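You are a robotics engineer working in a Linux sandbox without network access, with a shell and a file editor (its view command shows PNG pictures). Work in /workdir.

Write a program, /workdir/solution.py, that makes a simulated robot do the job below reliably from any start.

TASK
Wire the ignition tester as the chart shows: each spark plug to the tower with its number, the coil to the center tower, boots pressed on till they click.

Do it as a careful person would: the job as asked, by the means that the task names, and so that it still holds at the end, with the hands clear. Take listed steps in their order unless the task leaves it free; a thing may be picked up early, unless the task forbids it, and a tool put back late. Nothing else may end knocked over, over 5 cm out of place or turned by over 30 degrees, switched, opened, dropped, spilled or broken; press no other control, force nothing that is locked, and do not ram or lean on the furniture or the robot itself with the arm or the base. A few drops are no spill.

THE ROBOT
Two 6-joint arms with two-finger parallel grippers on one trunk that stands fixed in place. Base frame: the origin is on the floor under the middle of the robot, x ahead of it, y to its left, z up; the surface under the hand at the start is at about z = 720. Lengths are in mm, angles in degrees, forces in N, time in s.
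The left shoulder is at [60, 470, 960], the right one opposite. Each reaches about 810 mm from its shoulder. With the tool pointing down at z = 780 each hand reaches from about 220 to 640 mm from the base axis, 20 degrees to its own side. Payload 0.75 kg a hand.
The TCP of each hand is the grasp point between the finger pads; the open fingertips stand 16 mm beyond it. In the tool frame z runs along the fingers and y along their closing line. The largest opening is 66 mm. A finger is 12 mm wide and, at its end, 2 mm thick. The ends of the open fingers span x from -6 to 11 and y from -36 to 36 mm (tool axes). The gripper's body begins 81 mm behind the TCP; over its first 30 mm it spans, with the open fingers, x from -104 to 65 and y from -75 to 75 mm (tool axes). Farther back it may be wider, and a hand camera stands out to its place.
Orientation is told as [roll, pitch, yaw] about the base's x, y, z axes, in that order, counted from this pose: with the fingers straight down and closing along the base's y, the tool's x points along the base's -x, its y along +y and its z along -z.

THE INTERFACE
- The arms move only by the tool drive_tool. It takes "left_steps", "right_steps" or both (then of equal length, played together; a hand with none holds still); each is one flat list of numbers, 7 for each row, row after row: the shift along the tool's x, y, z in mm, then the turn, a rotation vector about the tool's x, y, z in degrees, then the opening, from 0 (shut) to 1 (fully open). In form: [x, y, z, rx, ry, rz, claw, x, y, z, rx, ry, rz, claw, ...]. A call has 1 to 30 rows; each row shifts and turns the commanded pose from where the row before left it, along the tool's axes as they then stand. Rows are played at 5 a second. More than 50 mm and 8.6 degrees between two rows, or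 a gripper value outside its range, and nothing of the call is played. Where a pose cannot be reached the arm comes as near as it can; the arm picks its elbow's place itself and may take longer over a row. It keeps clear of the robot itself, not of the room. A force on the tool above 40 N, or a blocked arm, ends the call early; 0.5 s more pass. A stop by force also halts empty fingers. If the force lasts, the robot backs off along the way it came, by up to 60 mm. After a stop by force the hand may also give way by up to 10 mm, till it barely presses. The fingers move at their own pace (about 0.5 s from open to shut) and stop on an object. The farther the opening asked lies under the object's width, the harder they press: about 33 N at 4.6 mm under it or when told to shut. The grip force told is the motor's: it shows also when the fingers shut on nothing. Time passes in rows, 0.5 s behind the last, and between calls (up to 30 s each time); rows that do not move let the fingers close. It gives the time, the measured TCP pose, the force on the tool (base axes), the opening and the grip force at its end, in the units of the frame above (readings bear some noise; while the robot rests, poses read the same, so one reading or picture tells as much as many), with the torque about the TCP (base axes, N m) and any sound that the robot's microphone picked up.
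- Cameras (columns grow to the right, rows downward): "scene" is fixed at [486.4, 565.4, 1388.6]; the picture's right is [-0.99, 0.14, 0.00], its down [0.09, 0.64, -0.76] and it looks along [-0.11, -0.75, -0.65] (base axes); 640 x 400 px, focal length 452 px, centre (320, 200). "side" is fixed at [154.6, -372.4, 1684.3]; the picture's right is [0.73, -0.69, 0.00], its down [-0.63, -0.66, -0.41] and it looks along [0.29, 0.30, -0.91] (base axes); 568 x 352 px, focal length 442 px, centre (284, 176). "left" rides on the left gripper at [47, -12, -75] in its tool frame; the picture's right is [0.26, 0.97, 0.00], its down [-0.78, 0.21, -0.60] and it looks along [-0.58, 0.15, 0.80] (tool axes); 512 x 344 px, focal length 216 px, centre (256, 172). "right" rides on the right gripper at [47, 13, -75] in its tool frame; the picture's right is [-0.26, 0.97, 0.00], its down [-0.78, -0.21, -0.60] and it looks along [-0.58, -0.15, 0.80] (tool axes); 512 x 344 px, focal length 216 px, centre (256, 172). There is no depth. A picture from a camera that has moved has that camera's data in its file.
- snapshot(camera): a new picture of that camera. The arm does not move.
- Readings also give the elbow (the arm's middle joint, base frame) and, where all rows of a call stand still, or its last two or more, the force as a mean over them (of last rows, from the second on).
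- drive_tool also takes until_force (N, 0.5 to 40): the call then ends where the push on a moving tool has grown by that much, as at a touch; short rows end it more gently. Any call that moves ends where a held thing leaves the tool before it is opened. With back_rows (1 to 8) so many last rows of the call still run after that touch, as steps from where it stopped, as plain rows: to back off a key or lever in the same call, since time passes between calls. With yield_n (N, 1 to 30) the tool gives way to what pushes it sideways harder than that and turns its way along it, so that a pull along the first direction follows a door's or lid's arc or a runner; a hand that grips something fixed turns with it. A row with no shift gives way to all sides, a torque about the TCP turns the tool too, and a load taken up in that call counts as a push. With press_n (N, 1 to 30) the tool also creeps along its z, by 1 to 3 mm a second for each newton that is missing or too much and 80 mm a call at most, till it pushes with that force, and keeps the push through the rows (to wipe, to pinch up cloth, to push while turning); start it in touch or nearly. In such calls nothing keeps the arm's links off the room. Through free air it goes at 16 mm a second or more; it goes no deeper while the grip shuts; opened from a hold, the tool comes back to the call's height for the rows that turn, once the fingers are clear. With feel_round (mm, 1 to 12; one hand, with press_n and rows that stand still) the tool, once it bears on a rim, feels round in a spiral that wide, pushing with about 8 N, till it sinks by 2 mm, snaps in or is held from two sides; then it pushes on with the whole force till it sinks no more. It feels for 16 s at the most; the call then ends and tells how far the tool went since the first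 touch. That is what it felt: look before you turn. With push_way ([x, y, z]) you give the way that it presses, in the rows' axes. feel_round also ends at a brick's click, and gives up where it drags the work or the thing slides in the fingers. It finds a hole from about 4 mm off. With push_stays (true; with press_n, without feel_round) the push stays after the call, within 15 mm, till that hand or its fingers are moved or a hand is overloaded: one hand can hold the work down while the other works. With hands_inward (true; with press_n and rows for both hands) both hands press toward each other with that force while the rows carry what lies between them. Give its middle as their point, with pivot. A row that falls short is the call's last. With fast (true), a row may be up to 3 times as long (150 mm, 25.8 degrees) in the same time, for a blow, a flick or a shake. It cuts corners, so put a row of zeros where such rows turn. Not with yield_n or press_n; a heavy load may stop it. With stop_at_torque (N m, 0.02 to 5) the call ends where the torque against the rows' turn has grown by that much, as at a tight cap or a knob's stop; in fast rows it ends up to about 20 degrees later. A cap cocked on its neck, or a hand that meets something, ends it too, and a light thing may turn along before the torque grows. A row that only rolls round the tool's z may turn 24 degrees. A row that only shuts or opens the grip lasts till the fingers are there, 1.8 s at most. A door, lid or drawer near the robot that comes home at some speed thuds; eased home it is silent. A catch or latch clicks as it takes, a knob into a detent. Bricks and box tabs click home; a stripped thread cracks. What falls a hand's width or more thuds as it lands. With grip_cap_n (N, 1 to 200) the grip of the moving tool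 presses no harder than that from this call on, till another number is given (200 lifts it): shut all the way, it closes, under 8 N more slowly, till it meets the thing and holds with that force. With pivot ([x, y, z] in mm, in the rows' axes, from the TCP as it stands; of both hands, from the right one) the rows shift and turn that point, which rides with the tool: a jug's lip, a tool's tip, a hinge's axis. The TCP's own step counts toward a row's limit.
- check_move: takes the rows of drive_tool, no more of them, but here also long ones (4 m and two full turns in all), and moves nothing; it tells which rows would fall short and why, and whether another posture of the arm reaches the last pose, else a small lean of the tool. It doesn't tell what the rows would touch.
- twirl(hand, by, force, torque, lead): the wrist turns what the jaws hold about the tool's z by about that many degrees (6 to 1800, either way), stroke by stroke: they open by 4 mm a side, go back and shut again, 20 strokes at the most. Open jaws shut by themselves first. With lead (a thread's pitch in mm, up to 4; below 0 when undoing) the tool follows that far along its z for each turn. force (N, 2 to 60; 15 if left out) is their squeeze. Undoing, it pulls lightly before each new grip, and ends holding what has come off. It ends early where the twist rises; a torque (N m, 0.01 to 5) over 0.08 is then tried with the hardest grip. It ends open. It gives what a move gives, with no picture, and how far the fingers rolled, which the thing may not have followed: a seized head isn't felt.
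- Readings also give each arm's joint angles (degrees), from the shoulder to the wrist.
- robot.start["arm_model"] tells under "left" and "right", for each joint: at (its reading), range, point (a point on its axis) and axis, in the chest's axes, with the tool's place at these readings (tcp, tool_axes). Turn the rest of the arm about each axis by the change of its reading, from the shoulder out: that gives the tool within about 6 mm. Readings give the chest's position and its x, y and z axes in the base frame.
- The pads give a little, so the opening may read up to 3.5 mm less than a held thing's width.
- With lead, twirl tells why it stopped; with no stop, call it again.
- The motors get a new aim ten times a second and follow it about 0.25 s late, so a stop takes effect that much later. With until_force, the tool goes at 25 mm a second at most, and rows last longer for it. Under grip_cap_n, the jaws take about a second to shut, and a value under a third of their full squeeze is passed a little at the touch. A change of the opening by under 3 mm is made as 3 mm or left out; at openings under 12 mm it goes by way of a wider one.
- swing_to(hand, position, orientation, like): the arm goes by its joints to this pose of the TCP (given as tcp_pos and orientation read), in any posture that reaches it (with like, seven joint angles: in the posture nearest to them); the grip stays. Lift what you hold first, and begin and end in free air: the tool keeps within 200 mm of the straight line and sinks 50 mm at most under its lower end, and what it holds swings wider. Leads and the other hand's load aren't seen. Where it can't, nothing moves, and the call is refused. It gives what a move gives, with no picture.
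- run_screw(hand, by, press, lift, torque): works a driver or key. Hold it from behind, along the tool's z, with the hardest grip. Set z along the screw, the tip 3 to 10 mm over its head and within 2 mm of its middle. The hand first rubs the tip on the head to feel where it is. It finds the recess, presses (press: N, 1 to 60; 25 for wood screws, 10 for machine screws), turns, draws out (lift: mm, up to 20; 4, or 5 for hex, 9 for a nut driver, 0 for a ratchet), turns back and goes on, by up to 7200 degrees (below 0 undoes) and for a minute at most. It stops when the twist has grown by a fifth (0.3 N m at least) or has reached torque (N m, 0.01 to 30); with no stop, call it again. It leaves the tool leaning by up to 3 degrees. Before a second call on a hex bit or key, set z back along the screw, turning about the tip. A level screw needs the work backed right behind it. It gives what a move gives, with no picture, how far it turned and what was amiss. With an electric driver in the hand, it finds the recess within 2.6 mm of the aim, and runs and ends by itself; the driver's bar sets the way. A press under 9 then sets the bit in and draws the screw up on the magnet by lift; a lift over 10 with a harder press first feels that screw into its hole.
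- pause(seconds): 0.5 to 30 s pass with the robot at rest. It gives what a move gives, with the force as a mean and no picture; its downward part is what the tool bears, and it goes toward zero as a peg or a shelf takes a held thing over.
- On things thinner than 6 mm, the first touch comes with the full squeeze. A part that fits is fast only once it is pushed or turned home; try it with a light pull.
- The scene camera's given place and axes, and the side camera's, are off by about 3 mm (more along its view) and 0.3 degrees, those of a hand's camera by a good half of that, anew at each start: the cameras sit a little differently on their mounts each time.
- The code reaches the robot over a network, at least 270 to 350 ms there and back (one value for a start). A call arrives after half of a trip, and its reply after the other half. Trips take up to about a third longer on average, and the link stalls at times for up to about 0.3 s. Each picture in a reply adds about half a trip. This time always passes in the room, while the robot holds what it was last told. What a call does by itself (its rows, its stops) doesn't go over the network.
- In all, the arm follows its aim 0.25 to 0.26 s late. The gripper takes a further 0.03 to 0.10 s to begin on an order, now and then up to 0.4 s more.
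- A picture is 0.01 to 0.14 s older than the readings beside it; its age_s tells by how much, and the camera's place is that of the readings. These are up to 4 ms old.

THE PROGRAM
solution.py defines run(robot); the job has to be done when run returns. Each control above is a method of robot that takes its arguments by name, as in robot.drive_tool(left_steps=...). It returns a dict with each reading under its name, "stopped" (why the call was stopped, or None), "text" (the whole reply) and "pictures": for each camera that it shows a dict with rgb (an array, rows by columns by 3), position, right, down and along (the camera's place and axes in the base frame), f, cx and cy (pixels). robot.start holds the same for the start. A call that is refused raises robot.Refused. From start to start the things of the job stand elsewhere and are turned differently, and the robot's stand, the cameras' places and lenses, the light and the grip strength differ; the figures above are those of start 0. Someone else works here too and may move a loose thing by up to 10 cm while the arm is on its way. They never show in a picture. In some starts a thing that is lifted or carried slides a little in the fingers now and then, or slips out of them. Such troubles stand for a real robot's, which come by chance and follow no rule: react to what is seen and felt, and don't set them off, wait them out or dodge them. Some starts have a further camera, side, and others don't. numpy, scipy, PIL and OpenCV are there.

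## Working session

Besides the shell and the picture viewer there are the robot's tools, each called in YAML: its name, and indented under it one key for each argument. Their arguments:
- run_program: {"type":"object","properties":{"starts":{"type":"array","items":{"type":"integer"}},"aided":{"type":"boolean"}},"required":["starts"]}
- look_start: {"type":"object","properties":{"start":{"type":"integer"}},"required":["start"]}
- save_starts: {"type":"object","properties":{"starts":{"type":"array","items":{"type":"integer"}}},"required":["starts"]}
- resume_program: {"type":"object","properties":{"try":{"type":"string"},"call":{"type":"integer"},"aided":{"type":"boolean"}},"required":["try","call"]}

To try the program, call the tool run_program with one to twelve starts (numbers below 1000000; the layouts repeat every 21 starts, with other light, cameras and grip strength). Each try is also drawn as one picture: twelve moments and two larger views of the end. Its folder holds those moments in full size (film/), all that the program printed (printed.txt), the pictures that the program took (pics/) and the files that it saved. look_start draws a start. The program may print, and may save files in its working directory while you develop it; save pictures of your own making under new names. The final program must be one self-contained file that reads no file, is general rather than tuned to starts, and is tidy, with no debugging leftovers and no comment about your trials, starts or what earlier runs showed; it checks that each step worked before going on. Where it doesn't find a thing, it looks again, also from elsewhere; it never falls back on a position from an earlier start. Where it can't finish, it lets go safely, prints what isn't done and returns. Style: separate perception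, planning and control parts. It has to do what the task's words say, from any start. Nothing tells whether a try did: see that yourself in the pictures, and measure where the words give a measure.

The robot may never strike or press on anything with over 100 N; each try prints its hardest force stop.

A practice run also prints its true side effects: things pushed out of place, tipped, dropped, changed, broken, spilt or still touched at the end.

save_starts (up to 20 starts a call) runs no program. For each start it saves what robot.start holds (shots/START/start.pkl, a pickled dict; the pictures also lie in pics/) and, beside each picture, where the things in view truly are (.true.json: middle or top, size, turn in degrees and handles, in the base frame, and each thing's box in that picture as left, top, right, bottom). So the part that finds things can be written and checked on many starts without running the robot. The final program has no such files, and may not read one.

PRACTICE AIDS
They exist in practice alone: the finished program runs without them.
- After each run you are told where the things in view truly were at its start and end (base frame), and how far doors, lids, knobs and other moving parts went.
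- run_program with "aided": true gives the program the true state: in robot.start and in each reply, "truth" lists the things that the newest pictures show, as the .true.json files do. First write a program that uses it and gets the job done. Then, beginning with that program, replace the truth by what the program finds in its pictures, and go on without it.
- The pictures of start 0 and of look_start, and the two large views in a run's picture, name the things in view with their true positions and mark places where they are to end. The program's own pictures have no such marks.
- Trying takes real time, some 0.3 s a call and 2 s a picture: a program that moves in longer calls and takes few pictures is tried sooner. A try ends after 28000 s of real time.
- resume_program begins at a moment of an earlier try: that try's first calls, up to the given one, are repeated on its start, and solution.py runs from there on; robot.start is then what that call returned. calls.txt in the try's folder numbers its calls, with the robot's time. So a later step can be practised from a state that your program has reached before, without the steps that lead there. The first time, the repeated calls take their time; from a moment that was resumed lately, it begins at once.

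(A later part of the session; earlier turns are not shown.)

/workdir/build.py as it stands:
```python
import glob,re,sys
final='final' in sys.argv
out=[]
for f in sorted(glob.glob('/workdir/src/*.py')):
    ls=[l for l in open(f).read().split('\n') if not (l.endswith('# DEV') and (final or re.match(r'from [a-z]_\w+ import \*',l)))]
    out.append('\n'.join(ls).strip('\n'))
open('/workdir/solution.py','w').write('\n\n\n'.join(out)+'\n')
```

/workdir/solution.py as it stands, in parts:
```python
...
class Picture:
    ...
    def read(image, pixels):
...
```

```bash
cd /workdir && cat src/e_survey.py; cat t19.py; cat mont.py zoom.py; ls runs
```

```text
from c_models import *  # DEV
from d_vision import *  # DEV

TABLE_HEIGHT = 720.0
CABLE_LENGTH = 400.0


def find_tester(picture):
    """The bench frame in the base frame and the quality of its fit; the red cap gives the places to try."""
    red = cv2.morphologyEx((picture.red > 0.6).astype(np.uint8), cv2.MORPH_CLOSE, np.ones((5, 5), np.uint8))
    _, _, boxes, _ = cv2.connectedComponentsWithStats(red)
    eye, parts, best = picture.told[:3, 3], tester_parts(), (None, 0.0)
    spread = np.array([12, 12, 5, 0.5, 0.5, 3.0])
    for left, top, width, height, area in boxes[1:]:
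        ray = picture.rays([left + width / 2, top + height / 2], picture.told)
        distance = (TABLE_HEIGHT + 98 - eye[2]) / min(ray[2], -1e-3)
        place, size = eye + ray * distance, np.sqrt(area) * distance / picture.focal
        if 60 < size < 150 and 300 < place[0] < 750 and abs(place[1]) < 400:
            for yaw in (0, -8, 8, -16, 16, -24, 24):
                guess = pose(turn(EZ * yaw), [place[0], place[1], TABLE_HEIGHT])
                fit = Fit(picture, parts, lambda x: invert(nudged(guess, x * spread)) @ picture.told, 6)
                if fit.count > 80 and fit.quality > best[1]:
                    best = nudged(guess, fit.x * spread), fit.quality
                if best[1] > 0.65:
                    return best
    return best


def place_fixed_camera(picture, base, landmarks, screens):
    """Correct a fixed camera's told pose by its view of the tester."""
    told, spread = base @ picture.told, np.array([4, 4, 4, 0.4, 0.4, 0.4])
    blinds = [part.placed(invert(told)) for part in screens]
    fit = Fit(picture, landmarks, lambda x: nudged(told, x * spread), 6, blinds)
    picture.camera, picture.placed = fit.camera, fit.quality > 0.42 and fit.count > 80
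    return picture.placed


def fit_boot(picture, guess, spread, opening):
    """A boot's frame in the tool frame from a hand's picture, and the quality of the fit.

    The spread gives the doubt of the guess: along the boot, along the closing line, across both,
    and its turns about the last two.
    """
    way, middle = -guess[:3, 2], pose(position=EZ * BOOT_LENGTH / 2)
    axes = np.stack([way, unit(np.cross(np.cross(way, EY), way)), unit(np.cross(way, EY))], 1)

    def frame(x):
        step = x * spread
        return nudged(guess @ middle, np.r_[axes @ step[:3], axes[:, 1:] @ step[3:]]) @ invert(middle)

    blinds = [part.placed(invert(picture.mount)) for part in finger_parts(opening)]
    fit = Fit(picture, boot_parts(), lambda x: invert(frame(x)) @ picture.mount, 5, blinds)
    return frame(fit.x), fit.quality if fit.count >= 20 else 0.0


class View:
    """A placed picture, reduced to how deep each pixel lies within the patches of each colour."""

    def __init__(self, picture, solids):
        self.picture, self.camera = picture, picture.camera
        grid = np.stack(np.meshgrid(np.arange(0, picture.width, 2), np.arange(0, picture.height, 2)), -1) + 0.5
        pixels, size = grid.reshape(-1, 2), (picture.width, picture.height)
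        index, depth = first_hits(solids, picture, self.camera, pixels)
        looks = np.array([part.look for part in solids] + ["none"])[index]
        spread = lambda values: cv2.resize(values.reshape(grid.shape[:2]).astype(np.float32), size,
                                           interpolation=cv2.INTER_NEAREST)
        self.horizon = cv2.erode(spread(np.where(looks == "plate", 1e4, np.minimum(depth, 1e4))), np.ones((3, 3)))
        rays = picture.rays(pixels, self.camera)
        ground = self.camera[:3, 3] + rays * self.camera[2, 3] / np.maximum(-rays[:, 2:], 1e-3)
        table = (looks == "none") & (np.abs(ground[:, 0] + 60) < 150) & (np.abs(ground[:, 1] + 50) < 350)
        masks = self._patches(picture, spread(table) > 0, spread(looks == "plate") > 0)
        self.inside = {name: self._signed_distance(mask, name == "boot") for name, mask in masks.items()}

    @staticmethod
    def _patches(picture, table, plate):
        """The colours are judged against the table's wood, which cancels the camera's cast."""
        wooden = table & (picture.tones[..., 1] + picture.tones[..., 2] > 0.45)
        wood = np.median(picture.tones[wooden if wooden.sum() > 200 else ~plate], 0)
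        light, red, green = np.moveaxis(picture.tones - wood, 2, 0)
        ridge = cv2.morphologyEx(green, cv2.MORPH_TOPHAT, np.ones((7, 7), np.uint8))
        yellow = ((green > 0.45) | (green > 0.2) & (ridge > 0.33)) & (red < 0.4) & (light > -1.5)
        blue = (red + green < -1.2) & (light > -1.9)
        dark = ((light < -0.3) & (red + green < -0.35) | (light < -1.1)) & (red < 0.4) & ~blue & ~yellow
        if plate.sum() > 50:
            dark &= ~plate | (light < np.median(light[plate]) - 0.25)
        return {"yellow": yellow, "blue": blue, "dark": dark, "boot": yellow | blue | dark}

    @staticmethod
    def _signed_distance(mask, close):
        mask = mask.astype(np.uint8)
        if close:
            mask = cv2.morphologyEx(mask, cv2.MORPH_CLOSE, np.ones((3, 3), np.uint8))
        within, without = (cv2.distanceTransform(m, cv2.DIST_L2, 5) for m in (mask, 1 - mask))
        return np.clip(np.where(mask, within - 0.5, 0.5 - without), -60, 60).astype(np.float32)

    def sample(self, points, *names):
        """How well each point is seen, the mm per pixel there, and how many mm within each patch it appears."""
        local = (points - self.camera[:3, 3].astype(points.dtype)) @ self.camera[:3, :3].astype(points.dtype)
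        scale = np.maximum(local[:, 2], 1) / self.picture.focal
        u, v = (local[:, k] / scale + self.picture.centre[k] for k in (0, 1))
        seen = (local[:, 2] > 30) & (u > 1) & (u < self.picture.width - 2) & (v > 1) & (v < self.picture.height - 2)
        i, j = np.where(seen, v, 0), np.where(seen, u, 0)
        row, column = i.astype(np.int32), j.astype(np.int32)
        seen &= self.horizon[row, column] ** 2 > np.einsum("ij,ij->i", local, local)
        down, across, values = i - row, j - column, []
        for image in (self.inside[name] for name in names):
            upper = image[row, column] * (1 - across) + image[row, column + 1] * across
            lower = image[row + 1, column] * (1 - across) + image[row + 1, column + 1] * across
            values.append((upper * (1 - down) + lower * down) * scale)
        return (seen * np.clip(2.1 - 0.6 * scale, 0.35, 1), scale, *values)

    def cable_vote(self, points, colour, reach):
        """The weight of this view, and its vote: from 1 within reach of a cable's middle to -1.5 far from it."""
        weight, scale, inside, dark = self.sample(points, colour, "dark")
        off = np.maximum(CABLE_RADIUS - 0.7 * scale - inside - reach, 0) / (1.5 + 0.8 * scale)
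        vote = 2.5 * np.exp(-0.5 * off ** 2) - 1.5
        return weight, weight * np.where(dark > 0, np.maximum(vote, -0.6), vote)

    def boot_vote(self, points, radius):
        weight, scale, inside, dark = self.sample(points, "boot", "dark")
        off = np.maximum(radius - 0.9 * scale - inside, 0) / (2.5 + 0.8 * scale)
        vote = 2.5 * np.exp(-0.5 * off ** 2) - 1.5
        return weight, weight * np.where(dark > 0, vote, np.minimum(vote, -0.3))


class Boot:
    """A boot: the middle of its mouth, the way that the mouth points, and its post if it is seated.

    A survey adds its cable's path, the boot at the other end, and how sure that pairing is.
    """

    def __init__(self, mouth, way, colour, score=1.0, post=None):
        self.colour, self.score, self.post = colour, score, post
        self.path, self.mate, self.margin, self.support = np.zeros((0, 3)), None, 0.0, 0.0
        self.place(mouth, way)

    def place(self, mouth, way):
        """Set the pose; a boot that is nearly flat on the table is taken to lie on it."""
        middle = mouth - BOOT_LENGTH / 2 * way
        self.lying = middle[2] < BOOT_RADIUS + 3.5 and abs(way[2]) < 0.16
        if self.lying:
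            middle, way = np.r_[middle[:2], BOOT_RADIUS], unit(way * [1, 1, 0])
        self.middle, self.way = middle, way
        self.mouth, self.tail = middle + BOOT_LENGTH / 2 * way, middle - BOOT_LENGTH / 2 * way

    def axis(self, count=7):
        return np.linspace(self.mouth - 5 * self.way, self.tail + 8 * self.way, count)


def sphere_points(count):
    k = np.arange(count) + 0.5
    z, angle = 1 - 2 * k / count, k * np.pi * (3 - np.sqrt(5))
    return np.c_[np.sqrt(1 - z * z) * np.cos(angle), np.sqrt(1 - z * z) * np.sin(angle), z]


class Survey:
    """Cables and loose boots in space, from several views. Seated boots are among the views' solids."""

    LOW, HIGH, CELL = np.array([-270.0, -440, 4]), np.array([180.0, 340, 400]), 4.0
    BODY = np.array([[5, 5.5], [13, 8], [21, 8.5], [29, 8.5], [37, 8.5], [44, 8]])

    STRIDE = 8.0
    TURNS = np.array([[0, 0]] + [[size * np.cos(a), size * np.sin(a)] for k, size in enumerate((0.1, 0.22, 0.42))
                                 for a in (np.arange(6) + k / 2) * np.pi / 3])

    def __init__(self, views, seated):
        self.views, self.seated = views, seated
        self.cables = self._carve()
        self.boots = self._find_boots()
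        for colour in self.cables:
            self._pair([boot for boot in seated + self.boots if boot.colour == colour])

    def _poll(self, points, vote):
        """The mean vote of the views that see each point; few views count for less."""
        flat = points.reshape(-1, 3)
        seen, votes = np.sum([vote(view, flat) for view in self.views], 0)
        return (votes / np.maximum(seen, 2.5)).reshape(points.shape[:-1])

    def cable_score(self, points, colour, reach=0.0):
        return self._poll(points, lambda view, flat: view.cable_vote(flat, colour, reach))

    def _carve(self):
        """For each colour the cells of a grid that look like cable from all sides."""
        axes = [np.arange(a, b, 3 * self.CELL, dtype=np.float32) for a, b in zip(self.LOW + self.CELL, self.HIGH)]
        coarse = np.stack(np.meshgrid(*axes), -1).reshape(-1, 3)
        eighths = np.stack(np.meshgrid(*[[-self.CELL, 0, self.CELL]] * 3), -1).reshape(-1, 3)
        cables = {}
        for colour in ("yellow", "blue"):
            cells = (coarse[self.cable_score(coarse, colour, 9.0) > 0.55][:, None] + eighths).reshape(-1, 3)
            cables[colour] = cells[self.cable_score(cells, colour, 1.5) > 0.65]
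        return cables

    def boot_score(self, tails, ways, colour):
        """How well a dark body ahead of each tail and a cable behind it agree with the views."""
        body = tails[:, None] + self.BODY[:, :1] * ways[:, None]
        radii = np.tile(self.BODY[:, 1], len(tails))
        dark = self._poll(body, lambda view, flat: view.boot_vote(flat, radii)).mean(1)
        cable = self.cable_score(tails[:, None] - np.array([[4], [9], [15]]) * ways[:, None], colour, 0.7).mean(1)
        mouths = tails + BOOT_LENGTH * ways
        sunk = np.maximum(BOOT_RADIUS * norm(ways[:, :2]) - 1.5 - mouths[:, 2], 0) + np.maximum(4 - tails[:, 2], 0)
        return 0.65 * dark + 0.35 * cable - 0.1 * sunk * (mouths[:, 0] > -200)

    def _find_boots(self):
        found, directions, random = [], sphere_points(160), np.random.default_rng(0)
        for colour, cells in self.cables.items():
            tails, ways = np.repeat(cells, len(directions), 0), np.tile(directions, (len(cells), 1))
            middles = np.round((tails + 28 * ways) / self.CELL).astype(np.int64)
            keys, first, back = np.unique(middles @ [1 << 40, 1 << 20, 1], return_index=True, return_inverse=True)
            dark = self._poll(middles[first] * self.CELL, lambda view, flat: view.boot_vote(flat, 5.5))
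            likely = (dark[back] > 0.35) & (middles[:, 2] > 0)
            tails, ways = tails[likely], ways[likely]
            scores = self.boot_score(tails, ways, colour) if len(tails) else np.zeros(0)
            for _ in range(24):
                if not len(scores) or scores.max() < 0.15:
                    break
                tail, way = tails[scores.argmax()], ways[scores.argmax()]
                scores[(norm(tails - tail) < 12) & (ways @ way > 0.85)] = -1
                for size in (3, 2.2, 1.5, 1, 0.6):
                    tried = tail + size * np.r_[[[0, 0, 0]], random.normal(size=(120, 3))]
                    aims = unit(tail + 45 * way + size * np.r_[[[0, 0, 0]], random.normal(size=(120, 3))] - tried)
                    merit = self.boot_score(tried, aims, colour)
                    top = np.argsort(-merit)[:5]
                    tail, way = tried[top].mean(0), unit(aims[top].mean(0))
                found.append(Boot(tail + BOOT_LENGTH * way, way, colour, merit.max()))
                scores[(norm(tails - tail) < 12) & (ways @ way > 0.85)] = -1
        boots = []
        for boot in sorted(found, key=lambda boot: -boot.score):
            apart = lambda other: norm(boot.axis()[:, None] - other.axis()).min()
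            if boot.score > 0.55 and all(apart(o) > 10 for o in boots) and all(apart(o) > 18 for o in self.seated):
                boots.append(boot)
        return boots

    def _pair(self, boots):
        """Join the boots two by two so that the cables between them are the likeliest as a whole."""
        traces = [self._trace(boot, boots) for boot in boots]
        merits = np.array([[merit for merit, _ in trace] for trace in traces]).reshape(len(boots), len(boots))
        alone = np.diag(merits)
        gains = np.maximum(merits, merits.T) - (alone[:, None] + alone) / 2
        np.fill_diagonal(gains, 0)

        def best(free, barred=None):
            if not free:
                return 0.0, []
            first, options = free[0], [best(free[1:], barred)]
            for other in free[1:]:
                if gains[first, other] > 0 and {first, other} != barred:
                    total, pairs = best([k for k in free[1:] if k != other], barred)
                    options.append((total + gains[first, other], pairs + [(first, other)]))
            return max(options)

        total, pairs = best(list(range(len(boots))))
        for k, boot in enumerate(boots):
            boot.path, boot.mate = traces[k][k][1], None
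        for a, b in pairs:
            a, b = (a, b) if merits[a, b] >= merits[b, a] else (b, a)
            boots[a].path, boots[b].path = traces[a][b][1], traces[a][b][1][::-1]
            boots[a].mate, boots[b].mate = boots[b], boots[a]
            boots[a].margin = boots[b].margin = total - best(list(range(len(boots))), {a, b})[0]
        for boot in boots:
            boot.support = self.cable_score(boot.path, boot.colour).mean()

    def _trace(self, boot, ends):
        """A beam search over smooth paths of a cable's length: the best one from this boot to each end.

        The entry for the boot itself is the best path that ends nowhere.
        """
        paths, ways, scores = boot.tail[None, None], -boot.way[None], np.zeros(1)
        steps = int(CABLE_LENGTH / self.STRIDE)
        best = [(-np.inf, None)] * len(ends)
        for step in range(1, steps + 5):
            first = unit(np.cross(ways, np.where(np.abs(ways[:, 2:]) < 0.9, EZ, EX)))
            turned = unit(ways[:, None] + self.TURNS @ np.stack([first, np.cross(ways, first)], 1))
            points = paths[:, -1:] + self.STRIDE * turned
            gains = self.cable_score(points, boot.colour) - 5 * np.sum(self.TURNS ** 2, 1)
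            totals = (scores[:, None] + gains - 0.3 * np.maximum(3 - points[..., 2], 0)).ravel()
            points, turned = points.reshape(-1, 3), turned.reshape(-1, 3)
            kept = self._varied(points, turned, totals)
            paths = np.concatenate([paths[kept // len(self.TURNS)], points[kept, None]], 1)
            ways, scores = turned[kept], totals[kept]
            for k, end in enumerate(ends if step >= steps - 4 else ()):
                merit = scores + 0.8 * (steps - step) - ((step - steps) / 2) ** 2
                if end is boot:
                    merit = merit - 12
                else:
                    merit = merit - (norm(paths[:, -1] - end.tail) / 6) ** 2 - (angle_between(ways, end.way) / 25) ** 2
                    merit -= 10 * (1 - min(boot.score, end.score))
                if merit.max() > best[k][0]:
                    best[k] = merit.max(), paths[merit.argmax()]
        return best

    @staticmethod
    def _varied(points, ways, scores, width=200):
        """The best paths, with few of them in any one place so that rivals stay in the race."""
        order = np.argsort(-scores)
        cell = lambda values: np.floor(values).astype(np.int64) @ (1021 ** np.arange(values.shape[1]))
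        order = order[np.sort(np.unique(cell(np.c_[points[order] / 3, ways[order] / 0.2]), return_index=True)[1])]
        places = cell(points[order] / 9)
        grouped = np.argsort(places, kind="stable")
        rank = np.arange(len(order)) - np.searchsorted(places[grouped], places[grouped])
        return order[np.sort(grouped[rank < 14])][:width]
from sdata import *
import time
sel=[int(x) for x in sys.argv[1].split(',')];ims=[];im2=[]
for run,tag in ALL:
    vs,truth,seated=survey(run,tag);t=time.time();V=views([vs[i] for i in sel]);t1=time.time()
    sv=Survey(V,[Boot(COIL_MOUTH,-EZ,'blue',post='coil')]+[Boot(t-[0,0,23],-EZ,'yellow',post='x') for t in seated]);t2=time.time()
    loose=[c for c,tl in truth if c[2]<80];M=np.array([b.middle for b in sv.boots]);A=sv.seated+sv.boots
    print(run,tag,'%.1f %.1f'%(t1-t,t2-t1),'err',' '.join('%.0f/%.2f'%(norm(M-c).min(),sv.boots[norm(M-c).argmin()].score) for c in loose),'false',[(b.middle.round().tolist(),round(float(b.score),2)) for b in sv.boots if norm(np.array(loose)-b.middle).min()>9])
    print('    ',' '.join('%d>%s m%.0f s%.2f n%d|'%(k,A.index(b.mate) if b.mate else '-',b.margin,b.support,len(b.path)-1) for k,b in enumerate(A)))
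    sv.cables={k:v[:0] for k,v in sv.cables.items()}
    ims.append(plan(sv,[b.path for b in A]))
    if tag=='s1': im2+=[draw(V[i],sv,[b.path for b in A]) for i in(1,3)]
mont(ims,4,'v/m.png');mont(im2,2,'v/m2.png')
import sys,cv2,numpy as np
def mont(files,cols,out,scale=1,crop=None,label=True):
    ims=[]
    for f in files:
        im=cv2.imread(f) if isinstance(f,str) else f
        if im is None: continue
        if crop: im=im[crop[1]:crop[3],crop[0]:crop[2]]
        if scale!=1: im=cv2.resize(im,None,fx=scale,fy=scale,interpolation=cv2.INTER_CUBIC if scale>1 else cv2.INTER_AREA)
        im=im.copy()
        if label and isinstance(f,str): cv2.putText(im,f[-34:],(3,12),0,0.4,(0,255,255),1)
        ims.append(im)
    h=max(i.shape[0] for i in ims);w=max(i.shape[1] for i in ims)
    rows=(len(ims)+cols-1)//cols
    M=np.zeros((rows*h,cols*w,3),np.uint8)
    for k,i in enumerate(ims): M[k//cols*h:k//cols*h+i.shape[0],k%cols*w:k%cols*w+i.shape[1]]=i
    cv2.imwrite(out,M)
if __name__=='__main__':
    mont(sys.argv[4:],int(sys.argv[2]),sys.argv[1],float(sys.argv[3]))
import cv2,sys,numpy as np
from mont import mont
def zoom(f,x0,y0,x1,y1,s,gain=1.0,rot=False):
    im=cv2.imread(f) if isinstance(f,str) else f
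    im=im[y0:y1,x0:x1]
    im=cv2.resize(im,None,fx=s,fy=s,interpolation=cv2.INTER_CUBIC)
    im=(255*(im/255.)**(1/gain)).astype(np.uint8)
    for x in range((x0//20+1)*20,x1,20): cv2.line(im,(int((x-x0)*s),0),(int((x-x0)*s),8),(0,255,255)); cv2.putText(im,str(x),(int((x-x0)*s)-12,20),0,.4,(0,255,255))
    for y in range((y0//20+1)*20,y1,20): cv2.line(im,(0,int((y-y0)*s)),(8,int((y-y0)*s)),(0,255,255)); cv2.putText(im,str(y),(10,int((y-y0)*s)+4),0,.4,(0,255,255))
    return im
002_start0
003_start0
004_start10
004_start3
004_start7
005_start3
006_start3
007_start3
008_start3
009_start24
009_start3
009_start45
010_start0
010_start14
010_start3
010_start9
011_start14
011_start3
012_start14
012_start18
012_start3
012_start4
```

View /workdir/start0/pics/000_scene.png

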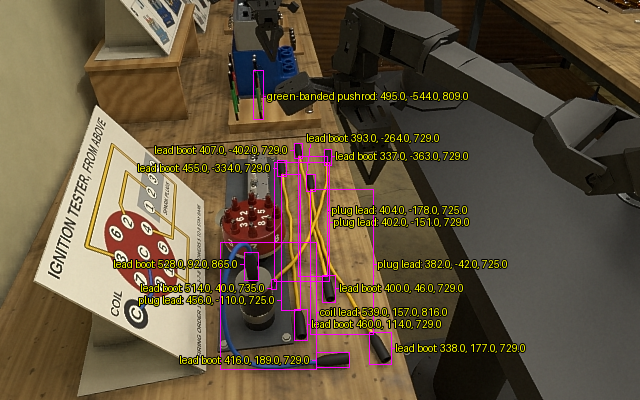

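```bash
cd /workdir && python build.py && python -c "import ast;ast.parse(open('solution.py').read())" && python -m pyflakes solution.py 2>/dev/null | head; nproc; free -g
```

```text
2
               total        used        free      shared  buff/cache   available
Mem:               3           0           3           0           0           3
Swap:              0           0           0
```

run_program:
  starts: [3]

```text
start 3: the program crashed; ended at 33 s after 20 calls; force stops 0; side effects: none; picture: runs/013_start3/film.png
truly, at the start (base frame, mm): plug lead middle [324.0, -56.0, 725.0]; lead boot middle [321.0, 168.0, 729.0], turned 1.0 degrees; lead boot middle [325.0, -280.0, 729.0], turned 1.0 degrees; plug lead middle [372.0, -65.0, 725.0]; lead boot middle [366.0, 159.0, 729.0], turned 1.0 degrees; lead boot middle [374.0, -289.0, 729.0], turned 1.0 degrees; plug lead middle [404.0, -119.0, 725.0]; lead boot middle [400.0, 105.0, 729.0], turned 1.0 degrees; lead boot middle [408.0, -343.0, 729.0], turned 1.0 degrees; plug lead middle [442.0, -67.0, 725.0]; lead boot middle [438.0, 157.0, 729.0], turned 1.0 degrees; lead boot middle [448.0, -291.0, 729.0], turned 1.0 degrees; coil lead middle [524.0, 199.0, 816.0]; lead boot middle [515.0, 133.0, 865.0], turned -89.0 degrees; lead boot middle [399.0, 226.0, 729.0], turned -90.0 degrees; green-banded pushrod middle [506.0, -504.0, 809.0], turned -89.0 degrees
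truly, at the end (base frame, mm): plug lead middle [324.0, -56.0, 725.0]; lead boot middle [321.0, 168.0, 729.0], turned 1.0 degrees; lead boot middle [325.0, -280.0, 729.0], turned 1.0 degrees; plug lead middle [372.0, -65.0, 725.0]; lead boot middle [366.0, 159.0, 729.0], turned 1.0 degrees; lead boot middle [374.0, -289.0, 729.0], turned 1.0 degrees; plug lead middle [404.0, -119.0, 725.0]; lead boot middle [400.0, 105.0, 729.0], turned 1.0 degrees; lead boot middle [408.0, -343.0, 729.0], turned 1.0 degrees; plug lead middle [442.0, -67.0, 725.0]; lead boot middle [438.0, 157.0, 729.0], turned 1.0 degrees; lead boot middle [448.0, -291.0, 729.0], turned 1.0 degrees; coil lead middle [524.0, 199.0, 816.0]; lead boot middle [515.0, 133.0, 865.0], turned -89.0 degrees; lead boot middle [399.0, 226.0, 729.0], turned -90.0 degrees; thumb screw middle [452.0, 552.0, 844.0], turned -89.0 degrees
Traceback (most recent call last):
  File "solution.py", line 1786, in run
    missing = Job(robot).run()
  File "solution.py", line 1778, in run
    self.connect(post, anchor)
    ~~~~~~~~~~~~^^^^^^^^^^^^^^
  File "solution.py", line 1731, in connect
    self.survey(thorough)
    ~~~~~~~~~~~^^^^^^^^^^
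  File "solution.py", line 1543, in survey
    keep("survey", dict(views=[dict(rgb=v.picture.rgb.astype(np.uint8), f=v.picture.focal, c=v.picture.centre, camera=v.camera, horizon=v.horizon.astype(np.float16)) for v in views], boots=A, cal=[h.calibration for h in rig.hands], joints=[h.joints for h in rig.hands]))  # DEV
    ~~~~^^^^^^^^^^^^^^^^^^^^^^^^^^^^^^^^^^^^^^^^^^^^^^^^^^^^^^^^^^^^^^^^^^^^^^^^^^^^^^^^^^^^^^^^^^^^^^^^^^^^^^^^^^^^^^^^^^^^^^^^^^^^^^^^^^^^^^^^^^^^^^^^^^^^^^^^^^^^^^^^^^^^^^^^^^^^^^^^^^^^^^^^^^^^^^^^^^^^^^^^^^^^^^^^^^^^^^^^^^^^^^^^^^^^^^^^^^^^^^^^^^^^^^^^^^^^^^^^^^^^^^
  File "/workdir/devlog.py", line 14, in keep
    N[name]=N.get(name,0)+1;pickle.dump(obj,open('%s%02d.pkl'%(name,N[name]),'wb'))
                            ~~~~~~~~~~~^^^^^^^^^^^^^^^^^^^^^^^^^^^^^^^^^^^^^^^^^^^^
_pickle.PicklingError: Can't pickle <class '<run_path>.Boot'>: import of module '<run_path>' failed
```

```bash
cd /workdir && cat > devlog.py <<'EOF'
import os,pickle,time,numpy as np
np.set_printoptions(precision=1,suppress=True,linewidth=220)
F=None;T=[0];N={}
RUN='/runs/' in os.getcwd()
def note(*a):
    global F
    a=[round(float(x),2) if isinstance(x,(float,np.floating)) else x for x in a]
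    if not RUN:
        if os.environ.get('V'): print(*a)
        return
    F=F or open('log.txt','w');print('%.0f'%T[0],*a,file=F,flush=True)
def rebuild(name):
    import solution
    return object.__new__(getattr(solution,name))
class P(pickle.Pickler):
    def reducer_override(self,obj):
        if type(obj).__module__=='<run_path>': return rebuild,(type(obj).__name__,),obj.__dict__
        return NotImplemented
def keep(name,obj):
    if RUN:
        N[name]=N.get(name,0)+1
        with open('%s%02d.pkl'%(name,N[name]),'wb') as f: P(f).dump(obj)
EOF
cat runs/013_start3/log.txt; df -h /workdir | tail -1
```

```text
0 tester 0.69
0 center at 8 [4.8, 5.3, None, None, 6.5, 5.7, 6.3, 7.7]
0 path 2 0 0.0 True
5 path 2 0 0.0 True
7 look right True 0.53 323 1.02
7 path 2 0 0.0 True
10 look right True 0.67 267 0.42
10 path 2 0 0.0 True
14 look right True 0.66 400 1.51
14 path 2 0 0.0 True
18 path 2 0 0.0 True
21 look left True 0.52 204 6.22
21 path 2 0 0.0 True
24 look left True 0.54 126 1.35
24 path 2 0 0.0 True
27 look left True 0.52 241 2.3
27 path 2 0 0.0 True
32   boot 0 coil b [  0. 150. 145.] [ -0.  -0. -10.] 1.0 mate 8 9.41 0.68
32   boot 1  y [-77. 177.   9.] [ 0.2 10.  -0. ] 0.93 mate 3 10.38 0.95
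32   boot 2  y [-193.  188.    9.] [-0. 10. -0.] 0.91 mate 6 9.61 0.95
32   boot 3  y [ -73. -273.    9.] [ -0.3 -10.    0. ] 0.9 mate 1 10.38 0.95
32   boot 4  y [-149.  180.    9.] [-0.1 10.  -0. ] 0.88 mate 9 8.97 0.96
32   boot 5  y [-115.  124.    9.] [ 0.1 10.  -0. ] 0.87 mate 7 9.96 0.96
32   boot 6  y [-196. -261.   13.] [-0.  -9.9 -1.2] 0.85 mate 2 9.61 0.95
32   boot 7  y [-115. -325.    9.] [ -0.3 -10.   -0. ] 0.85 mate 5 9.96 0.96
32   boot 8  b [-115.  244.    9.] [-10.    0.1   0. ] 0.8 mate 0 9.41 0.68
32   boot 9  y [-148. -271.    9.] [  0.1 -10.   -0. ] 0.75 mate 4 8.97 0.96
/dev/vda        252G  2.1G   80G   3% /
```

run_program:
  starts: [3]

```text
start 3: the program ran to its end; ended at 780 s after 444 calls; force stops 0; side effects: none; picture: runs/014_start3/film.png
truly, at the start (base frame, mm): plug lead middle [324.0, -56.0, 725.0]; lead boot middle [321.0, 168.0, 729.0], turned 1.0 degrees; lead boot middle [325.0, -280.0, 729.0], turned 1.0 degrees; plug lead middle [372.0, -65.0, 725.0]; lead boot middle [366.0, 159.0, 729.0], turned 1.0 degrees; lead boot middle [374.0, -289.0, 729.0], turned 1.0 degrees; plug lead middle [404.0, -119.0, 725.0]; lead boot middle [400.0, 105.0, 729.0], turned 1.0 degrees; lead boot middle [408.0, -343.0, 729.0], turned 1.0 degrees; plug lead middle [442.0, -67.0, 725.0]; lead boot middle [438.0, 157.0, 729.0], turned 1.0 degrees; lead boot middle [448.0, -291.0, 729.0], turned 1.0 degrees; coil lead middle [524.0, 199.0, 816.0]; lead boot middle [515.0, 133.0, 865.0], turned -89.0 degrees; lead boot middle [399.0, 226.0, 729.0], turned -90.0 degrees; green-banded pushrod middle [506.0, -504.0, 809.0], turned -89.0 degrees
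truly, at the end (base frame, mm): plug lead middle [528.0, -187.0, 937.0]; lead boot middle [519.0, -61.0, 860.0], turned 66.0 degrees; lead boot middle [523.0, -297.0, 806.0], turned -154.0 degrees; plug lead middle [537.0, -132.0, 948.0]; lead boot middle [549.0, -48.0, 860.0], turned 135.0 degrees; lead boot middle [521.0, -197.0, 808.0], turned 174.0 degrees; plug lead middle [544.0, -123.0, 933.0]; lead boot middle [548.0, 14.0, 860.0], turned -25.0 degrees; lead boot middle [522.0, -247.0, 807.0], turned -54.0 degrees; plug lead middle [505.0, -91.0, 948.0]; lead boot middle [474.0, -18.0, 860.0], turned 63.0 degrees; lead boot middle [520.0, -147.0, 806.0], turned -168.0 degrees; coil lead middle [524.0, 86.0, 887.0]; lead boot middle [515.0, 133.0, 865.0], turned -87.0 degrees; lead boot middle [517.0, -17.0, 860.0], turned -132.0 degrees; thumb screw middle [452.0, 552.0, 844.0], turned -89.0 degrees
Done: all nine boots clicked home.
```

View /workdir/runs/014_start3/film.png

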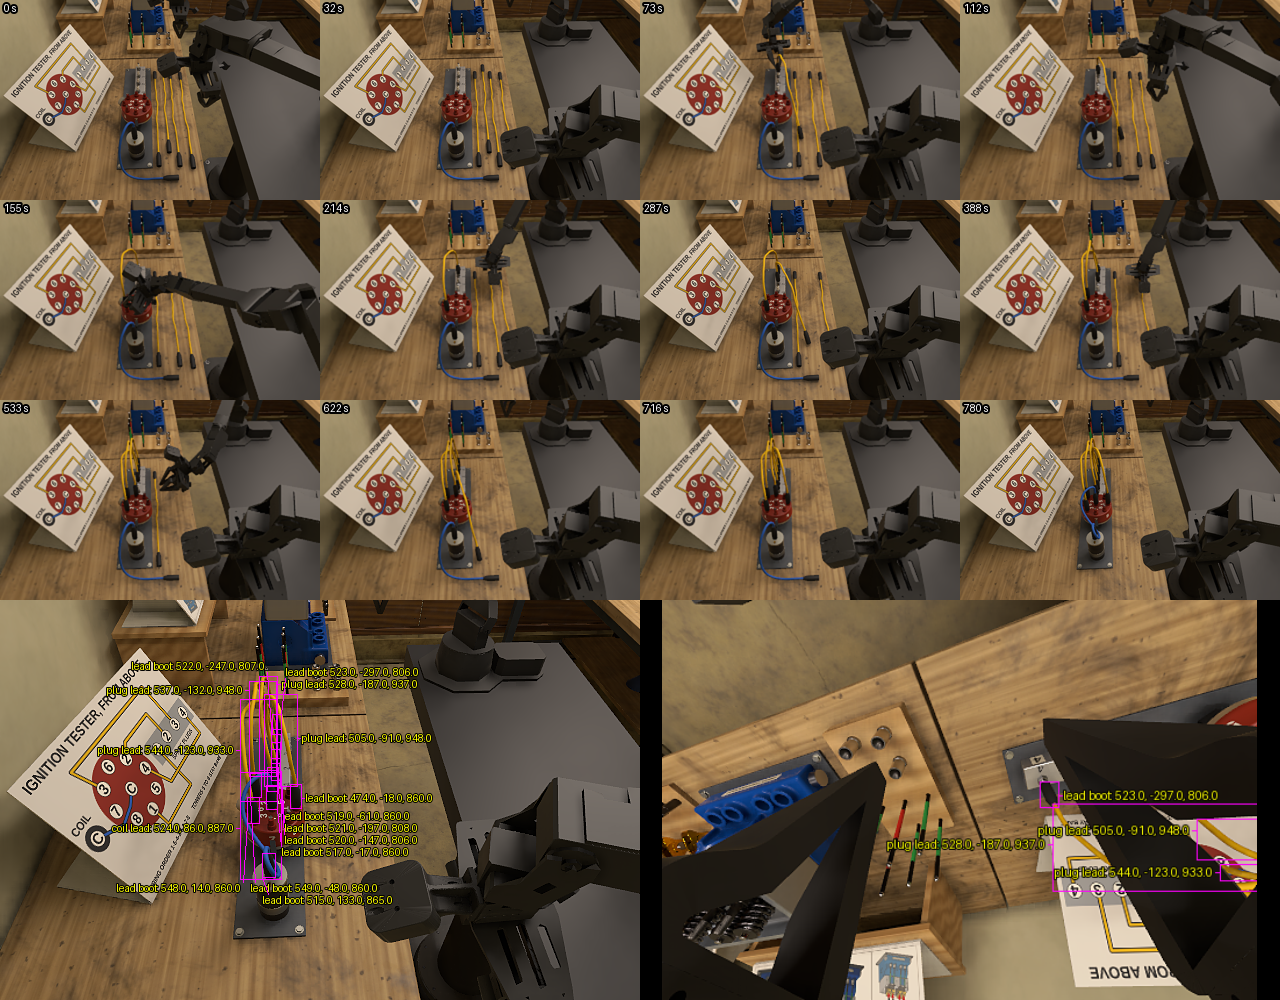

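```bash
cd /workdir; grep -v "boot [0-9]\|path\|look " runs/014_start3/log.txt | cut -c1-170 | head -150; ls runs/014_start3; du -sh runs/014_start3
```

```text
0 tester 0.72
0 center at 8 [4.8, 5.3, None, None, 6.5, 5.7, 6.3, 7.7]
32   option right [ -74. -274.    9.] 2.81 1.31 2.34 60 10 0 32.0 -28.84
32   option right [-194.  187.    9.] 2.1 1.14 11.73 54 0 14 32.0 -64.84
32   option right [-149.  180.    9.] 9.45 1.51 11.08 48 -5 14 32.0 -64.84
32   option right [-116.  125.    9.] 1.56 1.31 10.51 60 -5 0 32.0 -28.84
32   option right [-114. -326.    9.] 0.23 1.14 3.74 54 0 0 32.0 -64.84
32   option right [-195. -261.   14.] 0.22 1.01 5.42 66 -10 0 32.0 25.16
32   option right [-148. -271.    9.] 0.2 1.14 5.08 54 0 0 32.0 -64.84
32 plan plug 3 right [-114. -326.    9.] 5.11  [-114.4 -319.6    9. ]
48 closer 0.95 [ 2.5  2.3 -0.1] 0.35
50   down [  0.2   0.8 -17.7   0.1  -0.4  -0. ] [-7.4 -5.9  5.8]
51   down [ 0.8 -1.  -6.3  0.1  0.1 -0.3] [-7.6 -5.4  4.7]
52   down [-0.2 -1.  -1.4 -0.2  0.2 -0.2] [-8.1 -4.8  4.2]
54   down [-0.3 -0.8  0.9  0.1  0.3  0.4] [-9.3 -6.9  4.9]
55 width 16.2
63 seating 103.13 1.27 [   6.5   41.9   79.3   56.3   76.9 -123. ]
63 hold [21.   1.  26.1] 53.22 0.86
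64   al [-0.6  0.1 22.4] [-0.2 -0.4  0. ] [-14.2  -1.2   2.7]
66   al [ 2.4  0.3 14. ] [-0.   0.5  0.1] [ 2.4 -2.   3.9]
66 hold [20.8  1.3 26.1] 52.79 0.75
68   al [-0.8  0.3  7.7] [-0.  -0.2 -0.1] [-14.8  -2.5   3.8]
69   al [-0.8  1.5  4. ] [ 0.1  0.1 -0.2] [-9.  -1.7  4.4]
70   al [-0.8  1.2  2. ] [ 0.2 -0.1 -0.1] [-12.   -1.8   3. ]
73   pr [ 0.1  0.5 -9. ] [-0.4  0.   0.1] [ 0.4 -3.1  7.7] [-11.7  -0.7   0. ]
75   pr [ 0.3  0.5 -9.9] [-0.3  0.7 -0.9] [ 5.  -1.7  8.9] [-12.3  -1.8   0. ]
76   pr [  0.2   0.3 -14.2] [-0.1  0.7 -0.7] [7.5 0.3 8.7] [-10.1  -2.1  -3. ]
78   pr [  0.4   0.4 -14.8] [ 0.1  0.4 -0.3] [ 6.2 -0.7  9.6] [-6.5 -1.2 -3. ]
79   pr [  0.7   0.4 -15.9] [ 0.  -0.   0.2] [-9.3 -1.4 14.5] [-3.6 -0.9 -6. ]
80   pr [  0.7   0.3 -16.7] [ 0.1 -0.6  0.8] [-3.5 -2.  19. ] [-10.1  -1.   -9. ]
82   pr [  0.5   0.4 -17. ] [-0.1 -0.3  0.1] [ 4.  -1.5 22.6] [-13.1  -1.4 -12. ]
83   pr [  0.7   0.  -17.5] [-0.2  0.2 -0.4] [ 5.4 -1.2 26.2] [-11.5  -1.6 -15. ]
85   pr [  0.6   0.3 -18.3] [ 0.1  0.2 -0.4] [ 3.9 -1.2 28.3] [ -9.1  -1.6 -18. ]
86   pr [  0.6   0.2 -19.7] [ 0.2  0.1 -0.3] [ 3.2 -0.4 30.8] [ -7.6  -1.6 -21. ]
88    ! ['heard: snap']
88   pr [  0.5  -0.  -21.7] [ 0.3  0.  -0.2] [ 4.6 -0.2 33.9] [ -6.5  -1.1 -23.2]
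122   option right [-86.  75.  25.] 0.36 4.97 0.92 48 -48 0 32.0 8.03
122   option left [-86.  75.  25.] 0.18 1.69 0.92 48 -24 0 32.0 -20.12
122 plan tower 3 left [-86.  75.  25.] 2.78  [-85.5  71.8  29.9]
134 closer 0.77 [-3.8 -2.   1.7] 3.85
136   down [ 10.  -11.4  -7.8  -0.3  -0.6   0.1] [-8.4 12.4  3.4]
137   down [ 4.1 -4.2 -2.9 -0.1  0.1  0. ] [-8.  12.8  3.8]
139   down [-0.1  0.1  1.1 -0.  -0.1 -0.3] [-8.6 13.4  4.3]
139   down [-0.1  0.1  1.1 -0.  -0.1 -0.3] [-8.6 13.4  4.3]
140 width 17.4
146 seating -19.98 1.01 [ 51.   44.3  62.4 -44.7  39.   53. ]
146 hold [19.3  1.3 24.4] 50.26 0.77
148   al [-4.5 -3.4 21.2] [ 0.1 -0.6  0.4] [ 11.1 -14.2  -2.8]
150   al [-0.6 -0.8 18.2] [0.4 0.3 0.2] [ 2.2 -2.7  4.2]
150 hold [19.3  1.5 24.1] 50.24 0.81
151   al [-1.2  1.1  4.1] [-0.5 -0.2  0.1] [-9.8 14.4  1.2]
152   al [-0.6  0.5  3.6] [-0.5 -0.2  0.1] [-10.8  13.5   2.2]
156   pr [ 1.7 -1.1 -3.9] [0.  0.7 0.3] [-2.1  1.9  7.8] [-1.9  0.9  0. ]
158   pr [ -0.3   0.3 -12.7] [0.1 0.6 0.3] [2.4 0.1 5.1] [-4.  3. -3.]
159   pr [ -0.2   0.3 -14.5] [ 0.3 -0.9 -0.2] [-0.8  1.   7.5] [-3.3  4.  -3. ]
161   pr [ -0.2   0.3 -15. ] [ 0.1 -0.6 -0.5] [ 4.5 -8.6 10.1] [-4.5  5.6 -3. ]
162   pr [ -0.2   0.1 -15.8] [ 0.1 -0.2 -0.4] [ 3.1 -3.7 12. ] [-2.6  1.4 -6. ]
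164   pr [ -0.1   0.6 -16.6] [-0.4  0.3  0.4] [-0.3  1.  15.4] [-1.5  0.1 -9. ]
165    ! ['heard: snap']
165   pr [ -0.    0.1 -20.4] [-0.4  0.2  0.4] [-1.6  4.  18.2] [ -2.5   1.6 -12. ]
166   pr [  0.1   0.2 -20.3] [ 0.2 -0.3  0. ] [-0.4 -0.9 20.5] [ -4.2   5.  -13. ]
200   option right [-196. -262.   13.] 0.22 1.19 4.43 66 -10 0 32.0 17.91
200   option right [-194.  189.    9.] 3.05 1.32 11.65 54 -5 14 32.0 -30.09
200   option right [ -74. -273.    9.] 3.65 1.32 2.36 54 10 -14 32.0 -30.09
200   option right [-148.  180.    9.] 15.02 1.87 10.88 48 -10 14 40.0 -12.09
200   option right [-148. -271.    9.] 0.21 1.25 4.03 60 0 0 32.0 -30.09
200 plan plug 2 right [-148. -271.    9.] 5.48  [-148.  -264.8    9. ]
214 closer 0.95 [0.7 2.  1.3] 0.32
216   down [  0.1   0.1 -17.3  -0.   -0.1  -0.4] [-7.8 -7.1  5. ]
217   down [-0.8 -0.3 -6.5  0.1 -0.1 -0.3] [-6.1 -6.1  5.9]
218   down [0.2 0.  0.3 0.1 0.2 0.3] [-5.4 -3.5  5.5]
218   down [0.2 0.  0.3 0.1 0.2 0.3] [-5.4 -3.5  5.5]
220 width 16.2
228 seating -30.09 1.3 [ 50.1  39.1  89.9 -69.9  64.1 118.7]
228 hold [23.9  0.1 21.8] 58.59 0.93
230   al [ 0.6 -0.9 22.6] [-0.1  0.1  0.3] [-8.7 -8.9  3.9]
231   al [-0.2 -0.8 12.3] [-0.  -0.2  0.2] [-3.1 -1.6  4. ]
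231 hold [23.9 -0.  21.8] 58.02 0.93
233   al [-0.5 -0.9  7.9] [ 0.2 -0.1  0.2] [-7.3 -6.   4.1]
234   al [0.9 1.6 6. ] [-0.3  0.2 -0.3] [-1.4  1.6  4.8]
236   al [0.1 0.8 2.2] [-0.3  0.  -0. ] [-5.1 -5.1  3.9]
239   pr [ 0.6 -0.3 -8.8] [0.2 0.1 0.1] [-11.   -7.2  13.4] [-5.4 -5.2  0. ]
240   pr [  0.6  -0.6 -11.4] [-0.3  0.2  0.7] [3.4 7.6 8.4] [-10.9  -8.9   0. ]
242   pr [  0.5  -0.  -13.9] [-1.   0.1  0.9] [-0.5  0.8  8.5] [-7.7 -3.8  0. ]
243   pr [  0.7  -0.3 -14.8] [-0.3 -0.1  0.1] [-5.3 -6.5 11.6] [-6.9 -2.7  0. ]
244   pr [  0.9  -0.3 -15.6] [ 0.4  0.1 -0.3] [ 3.2  5.6 13.6] [-9. -6. -3.]
246   pr [  0.8  -0.2 -15.7] [-0.2  0.5  0.2] [-1.3 -2.5 16.8] [-5.9 -2.1 -6. ]
247   pr [  0.9  -0.4 -16.7] [ 0.2  0.3 -0.2] [ 0.   1.1 18. ] [-5.6 -3.  -9. ]
249   pr [  0.8  -0.4 -19. ] [ 0.3 -0.  -0.4] [-3.6 -4.6 22.6] [ -4.5  -1.8 -12. ]
250    ! ['heard: snap']
250   pr [  0.7  -0.  -20.7] [ 0.1  0.  -0.3] [-5.5 -5.9 22.9] [ -5.5  -3.9 -12. ]
252   pr [  0.6  -0.1 -21.1] [-0.4 -0.2  0.1] [-3.9 -1.7 27.1] [ -7.7  -6.9 -13. ]
286   option right [-110.   96.   25.] 0.7 5.87 1.23 48 -48 0 32.0 21.97
286   option left [-110.   96.   25.] 0.48 12.36 1.23 48 -24 0 32.0 -17.39
286 plan tower 2 right [-110.   96.   25.] 7.8  [-108.3   92.7   29.5]
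298 closer 0.88 [-0.9 -0.4  3.2] 1.04
300   down [13.3 -1.  -6.3  0.1 -0.2  0.6] [ -7.  -15.3   5.1]
302   down [ 4.2 -0.3 -1.8 -0.3 -0.3  0.4] [-6.1 -9.8  4. ]
303   down [-2.   1.6  0.4 -0.1 -0.2  0.3] [ -8.  -13.4   6.5]
304   down [-2.2  1.5  0.6 -0.1 -0.1  0.2] [ -6.6 -13.2   5.1]
306 width 16.5
311 seating 21.95 2.14 [ 46.1  35.5  76.3 -38.9  27.9  50.3]
311 hold [23.2  0.  27.4] 47.12 0.68
313   al [-2.1  1.4 20.9] [-0.1 -0.  -0.4] [1.6 3.4 3.3]
314   al [-1.  -0.9 11.1] [ 0.1 -0.1 -0.2] [-1.9 -2.2  3.3]
314 hold [22.8  0.  27.4] 44.55 0.76
316   al [-2.8 -0.6  4.8] [ 0.  -0.5 -0.2] [-11.6 -12.7   0.9]
317   al [-0.2  0.2  4.9] [-0.1 -0.2  0.1] [-11.9 -11.9   1.5]
318   al [1.5 0.6 3. ] [ 0.   0.4 -0.1] [-1.7 -1.4  4. ]
320   al [1.2 0.9 2.7] [-0.   0.2 -0.3] [ 5.1  7.  -1.4]
321   al [ 0.6 -0.1  1.5] [ 0.1  0.1 -0.2] [ 8.6  9.5 -2.4]
325   pr [-0.1 -0.4 -5.3] [-0.2  0.2  0.3] [-5.6 -5.2  5.8] [1.  0.8 0. ]
326   pr [-0.7 -0.4 -9.1] [-0.2  0.3  0.2] [-4.1 -3.8  7.7] [-1.6 -1.5 -3. ]
328   pr [ -0.6   0.2 -13.6] [-0.  -0.1 -0.2] [4.7 4.8 7.9] [-3.4 -3.  -3. ]
329   pr [ -0.5   0.1 -15.4] [-0.1 -0.1 -0.2] [-1.7 -2.7  6.7] [ 0.1  0.7 -3. ]
330   pr [ -0.3  -0.  -15.5] [ 0.2  0.1 -0.1] [0.5 1.5 8.7] [-0.2 -0.2 -3. ]
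332   pr [ -0.5   0.2 -16.5] [ 0.1 -0.  -0.1] [-3.5 -4.  12.1] [ 0.8  1.5 -6. ]
333   pr [ -0.2   0.  -17.8] [ 0.1  0.1 -0.2] [ 1.4  2.1 16.7] [-0.6 -0.1 -9. ]
335    ! ['heard: snap']
335   pr [ -0.3   0.2 -22.3] [-0.1  0.   0. ] [-3.2 -4.2 18. ] [  1.    1.9 -12. ]
368   option right [-196. -262.    9.] 0.2 1.37 4.48 60 0 0 32.0 31.58
368   option right [-194.  189.    9.] 3.05 1.52 11.74 54 -5 14 32.0 -16.42
368   option right [ -74. -274.    9.] 3.72 1.52 2.62 54 10 -14 32.0 -16.42
368 plan plug 4 right [-196. -262.    9.] 6.04  [-196.3 -255.8    9. ]
381 closer 0.94 [0.7 2.3 1.7] 0.98
383   down [ -0.5  -0.6 -18.4  -0.2   0.3  -0.1] [-2.7 -4.2  4.4]
384   down [-1.6 -1.4 -7.4 -0.3  0.5 -0.1] [-5.7 -5.7  6.1]
385   down [-1.9 -2.1 -0.5 -0.5  0.3 -0. ] [-6.4 -5.   5.3]
386   down [-1.7 -1.7  0.4 -0.3  0.3  0.1] [ 0.1 -0.8  4.5]
388 width 16.2
396 seating 1.58 1.23 [ 29.8  20.6 127.   47.3 -33.1 -29.4]
396 hold [25.7 -0.5 22.5] 59.63 0.94
398   al [ 0.1 -0.2 22.3] [0.2 0.1 0.4] [-7.5 -3.1  5.3]
399   al [ 1.3  1.  14.6] [-0.   0.4 -0.3] [1.6 0.9 4.3]
399 hold [25.6 -0.6 22.7] 58.67 0.94
401   al [-0.8 -0.6  8.6] [ 0.1 -0.1  0.4] [-7.6 -3.8  2.9]
402   al [0.7 0.  6. ] [-0.3  0.2  0.2] [-6.4 -2.3  4.7]
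404   al [0.6 0.6 2.5] [ 0.1  0.2 -0.5] [-7.3 -2.8  6. ]
407   pr [ 1.4  0.1 -8.6] [ 0.2  0.2 -0.4] [-4. -2.  8.] [-4.8 -2.5  0. ]
408   pr [ 1.4  0.1 -9.8] [-0.6  0.3  0.4] [-3.8 -2.   9.4] [-7.7 -4.   0. ]
409   pr [  1.    0.  -14.3] [-0.4  0.2  0.4] [3.  1.1 7.5] [-10.6  -5.5  -3. ]
411   pr [  1.4  -0.  -15.5] [-0.4 -0.1  0.6] [ 0.6  2.  11.8] [-9.4 -5.2 -3. ]
412   pr [  1.8  -0.1 -16.6] [0.1 0.1 0.3] [-0.3  2.  14.9] [-9.6 -4.3 -6. ]
414   pr [  1.5  -0.2 -17.1] [ 0.3  0.1 -0.2] [-2.1 -1.4 20.9] [-10.4  -3.5  -9. ]
415   pr [  1.1  -0.2 -19.3] [ 0.3  0.  -0.3] [ 0.5 -0.1 22.8] [-12.2  -4.6 -12. ]
416    ! ['heard: snap']
416   pr [  1.   -0.1 -21.4] [ 0.1 -0.1 -0.1] [ 1.  -1.6 23. ] [-12.5  -5.  -12. ]
418   pr [  1.4  -0.1 -22.9] [-0.1 -0.3  0.2] [ 1.6  3.2 25.3] [-12.5  -6.3 -13. ]
454   option right [-84. -40.  26.] 0.37 2.84 1.77 48 -36 0 32.0 -13.15
454   option left [-84. -40.  26.] 0.26 3.75 1.77 54 -24 0 32.0 -19.97
calls.txt
film
film.png
log.txt
pics
printed.txt
solution.py
survey01.pkl
survey02.pkl
survey03.pkl
survey04.pkl
survey05.pkl
survey06.pkl
survey07.pkl
survey08.pkl
survey09.pkl
102M	runs/014_start3
```

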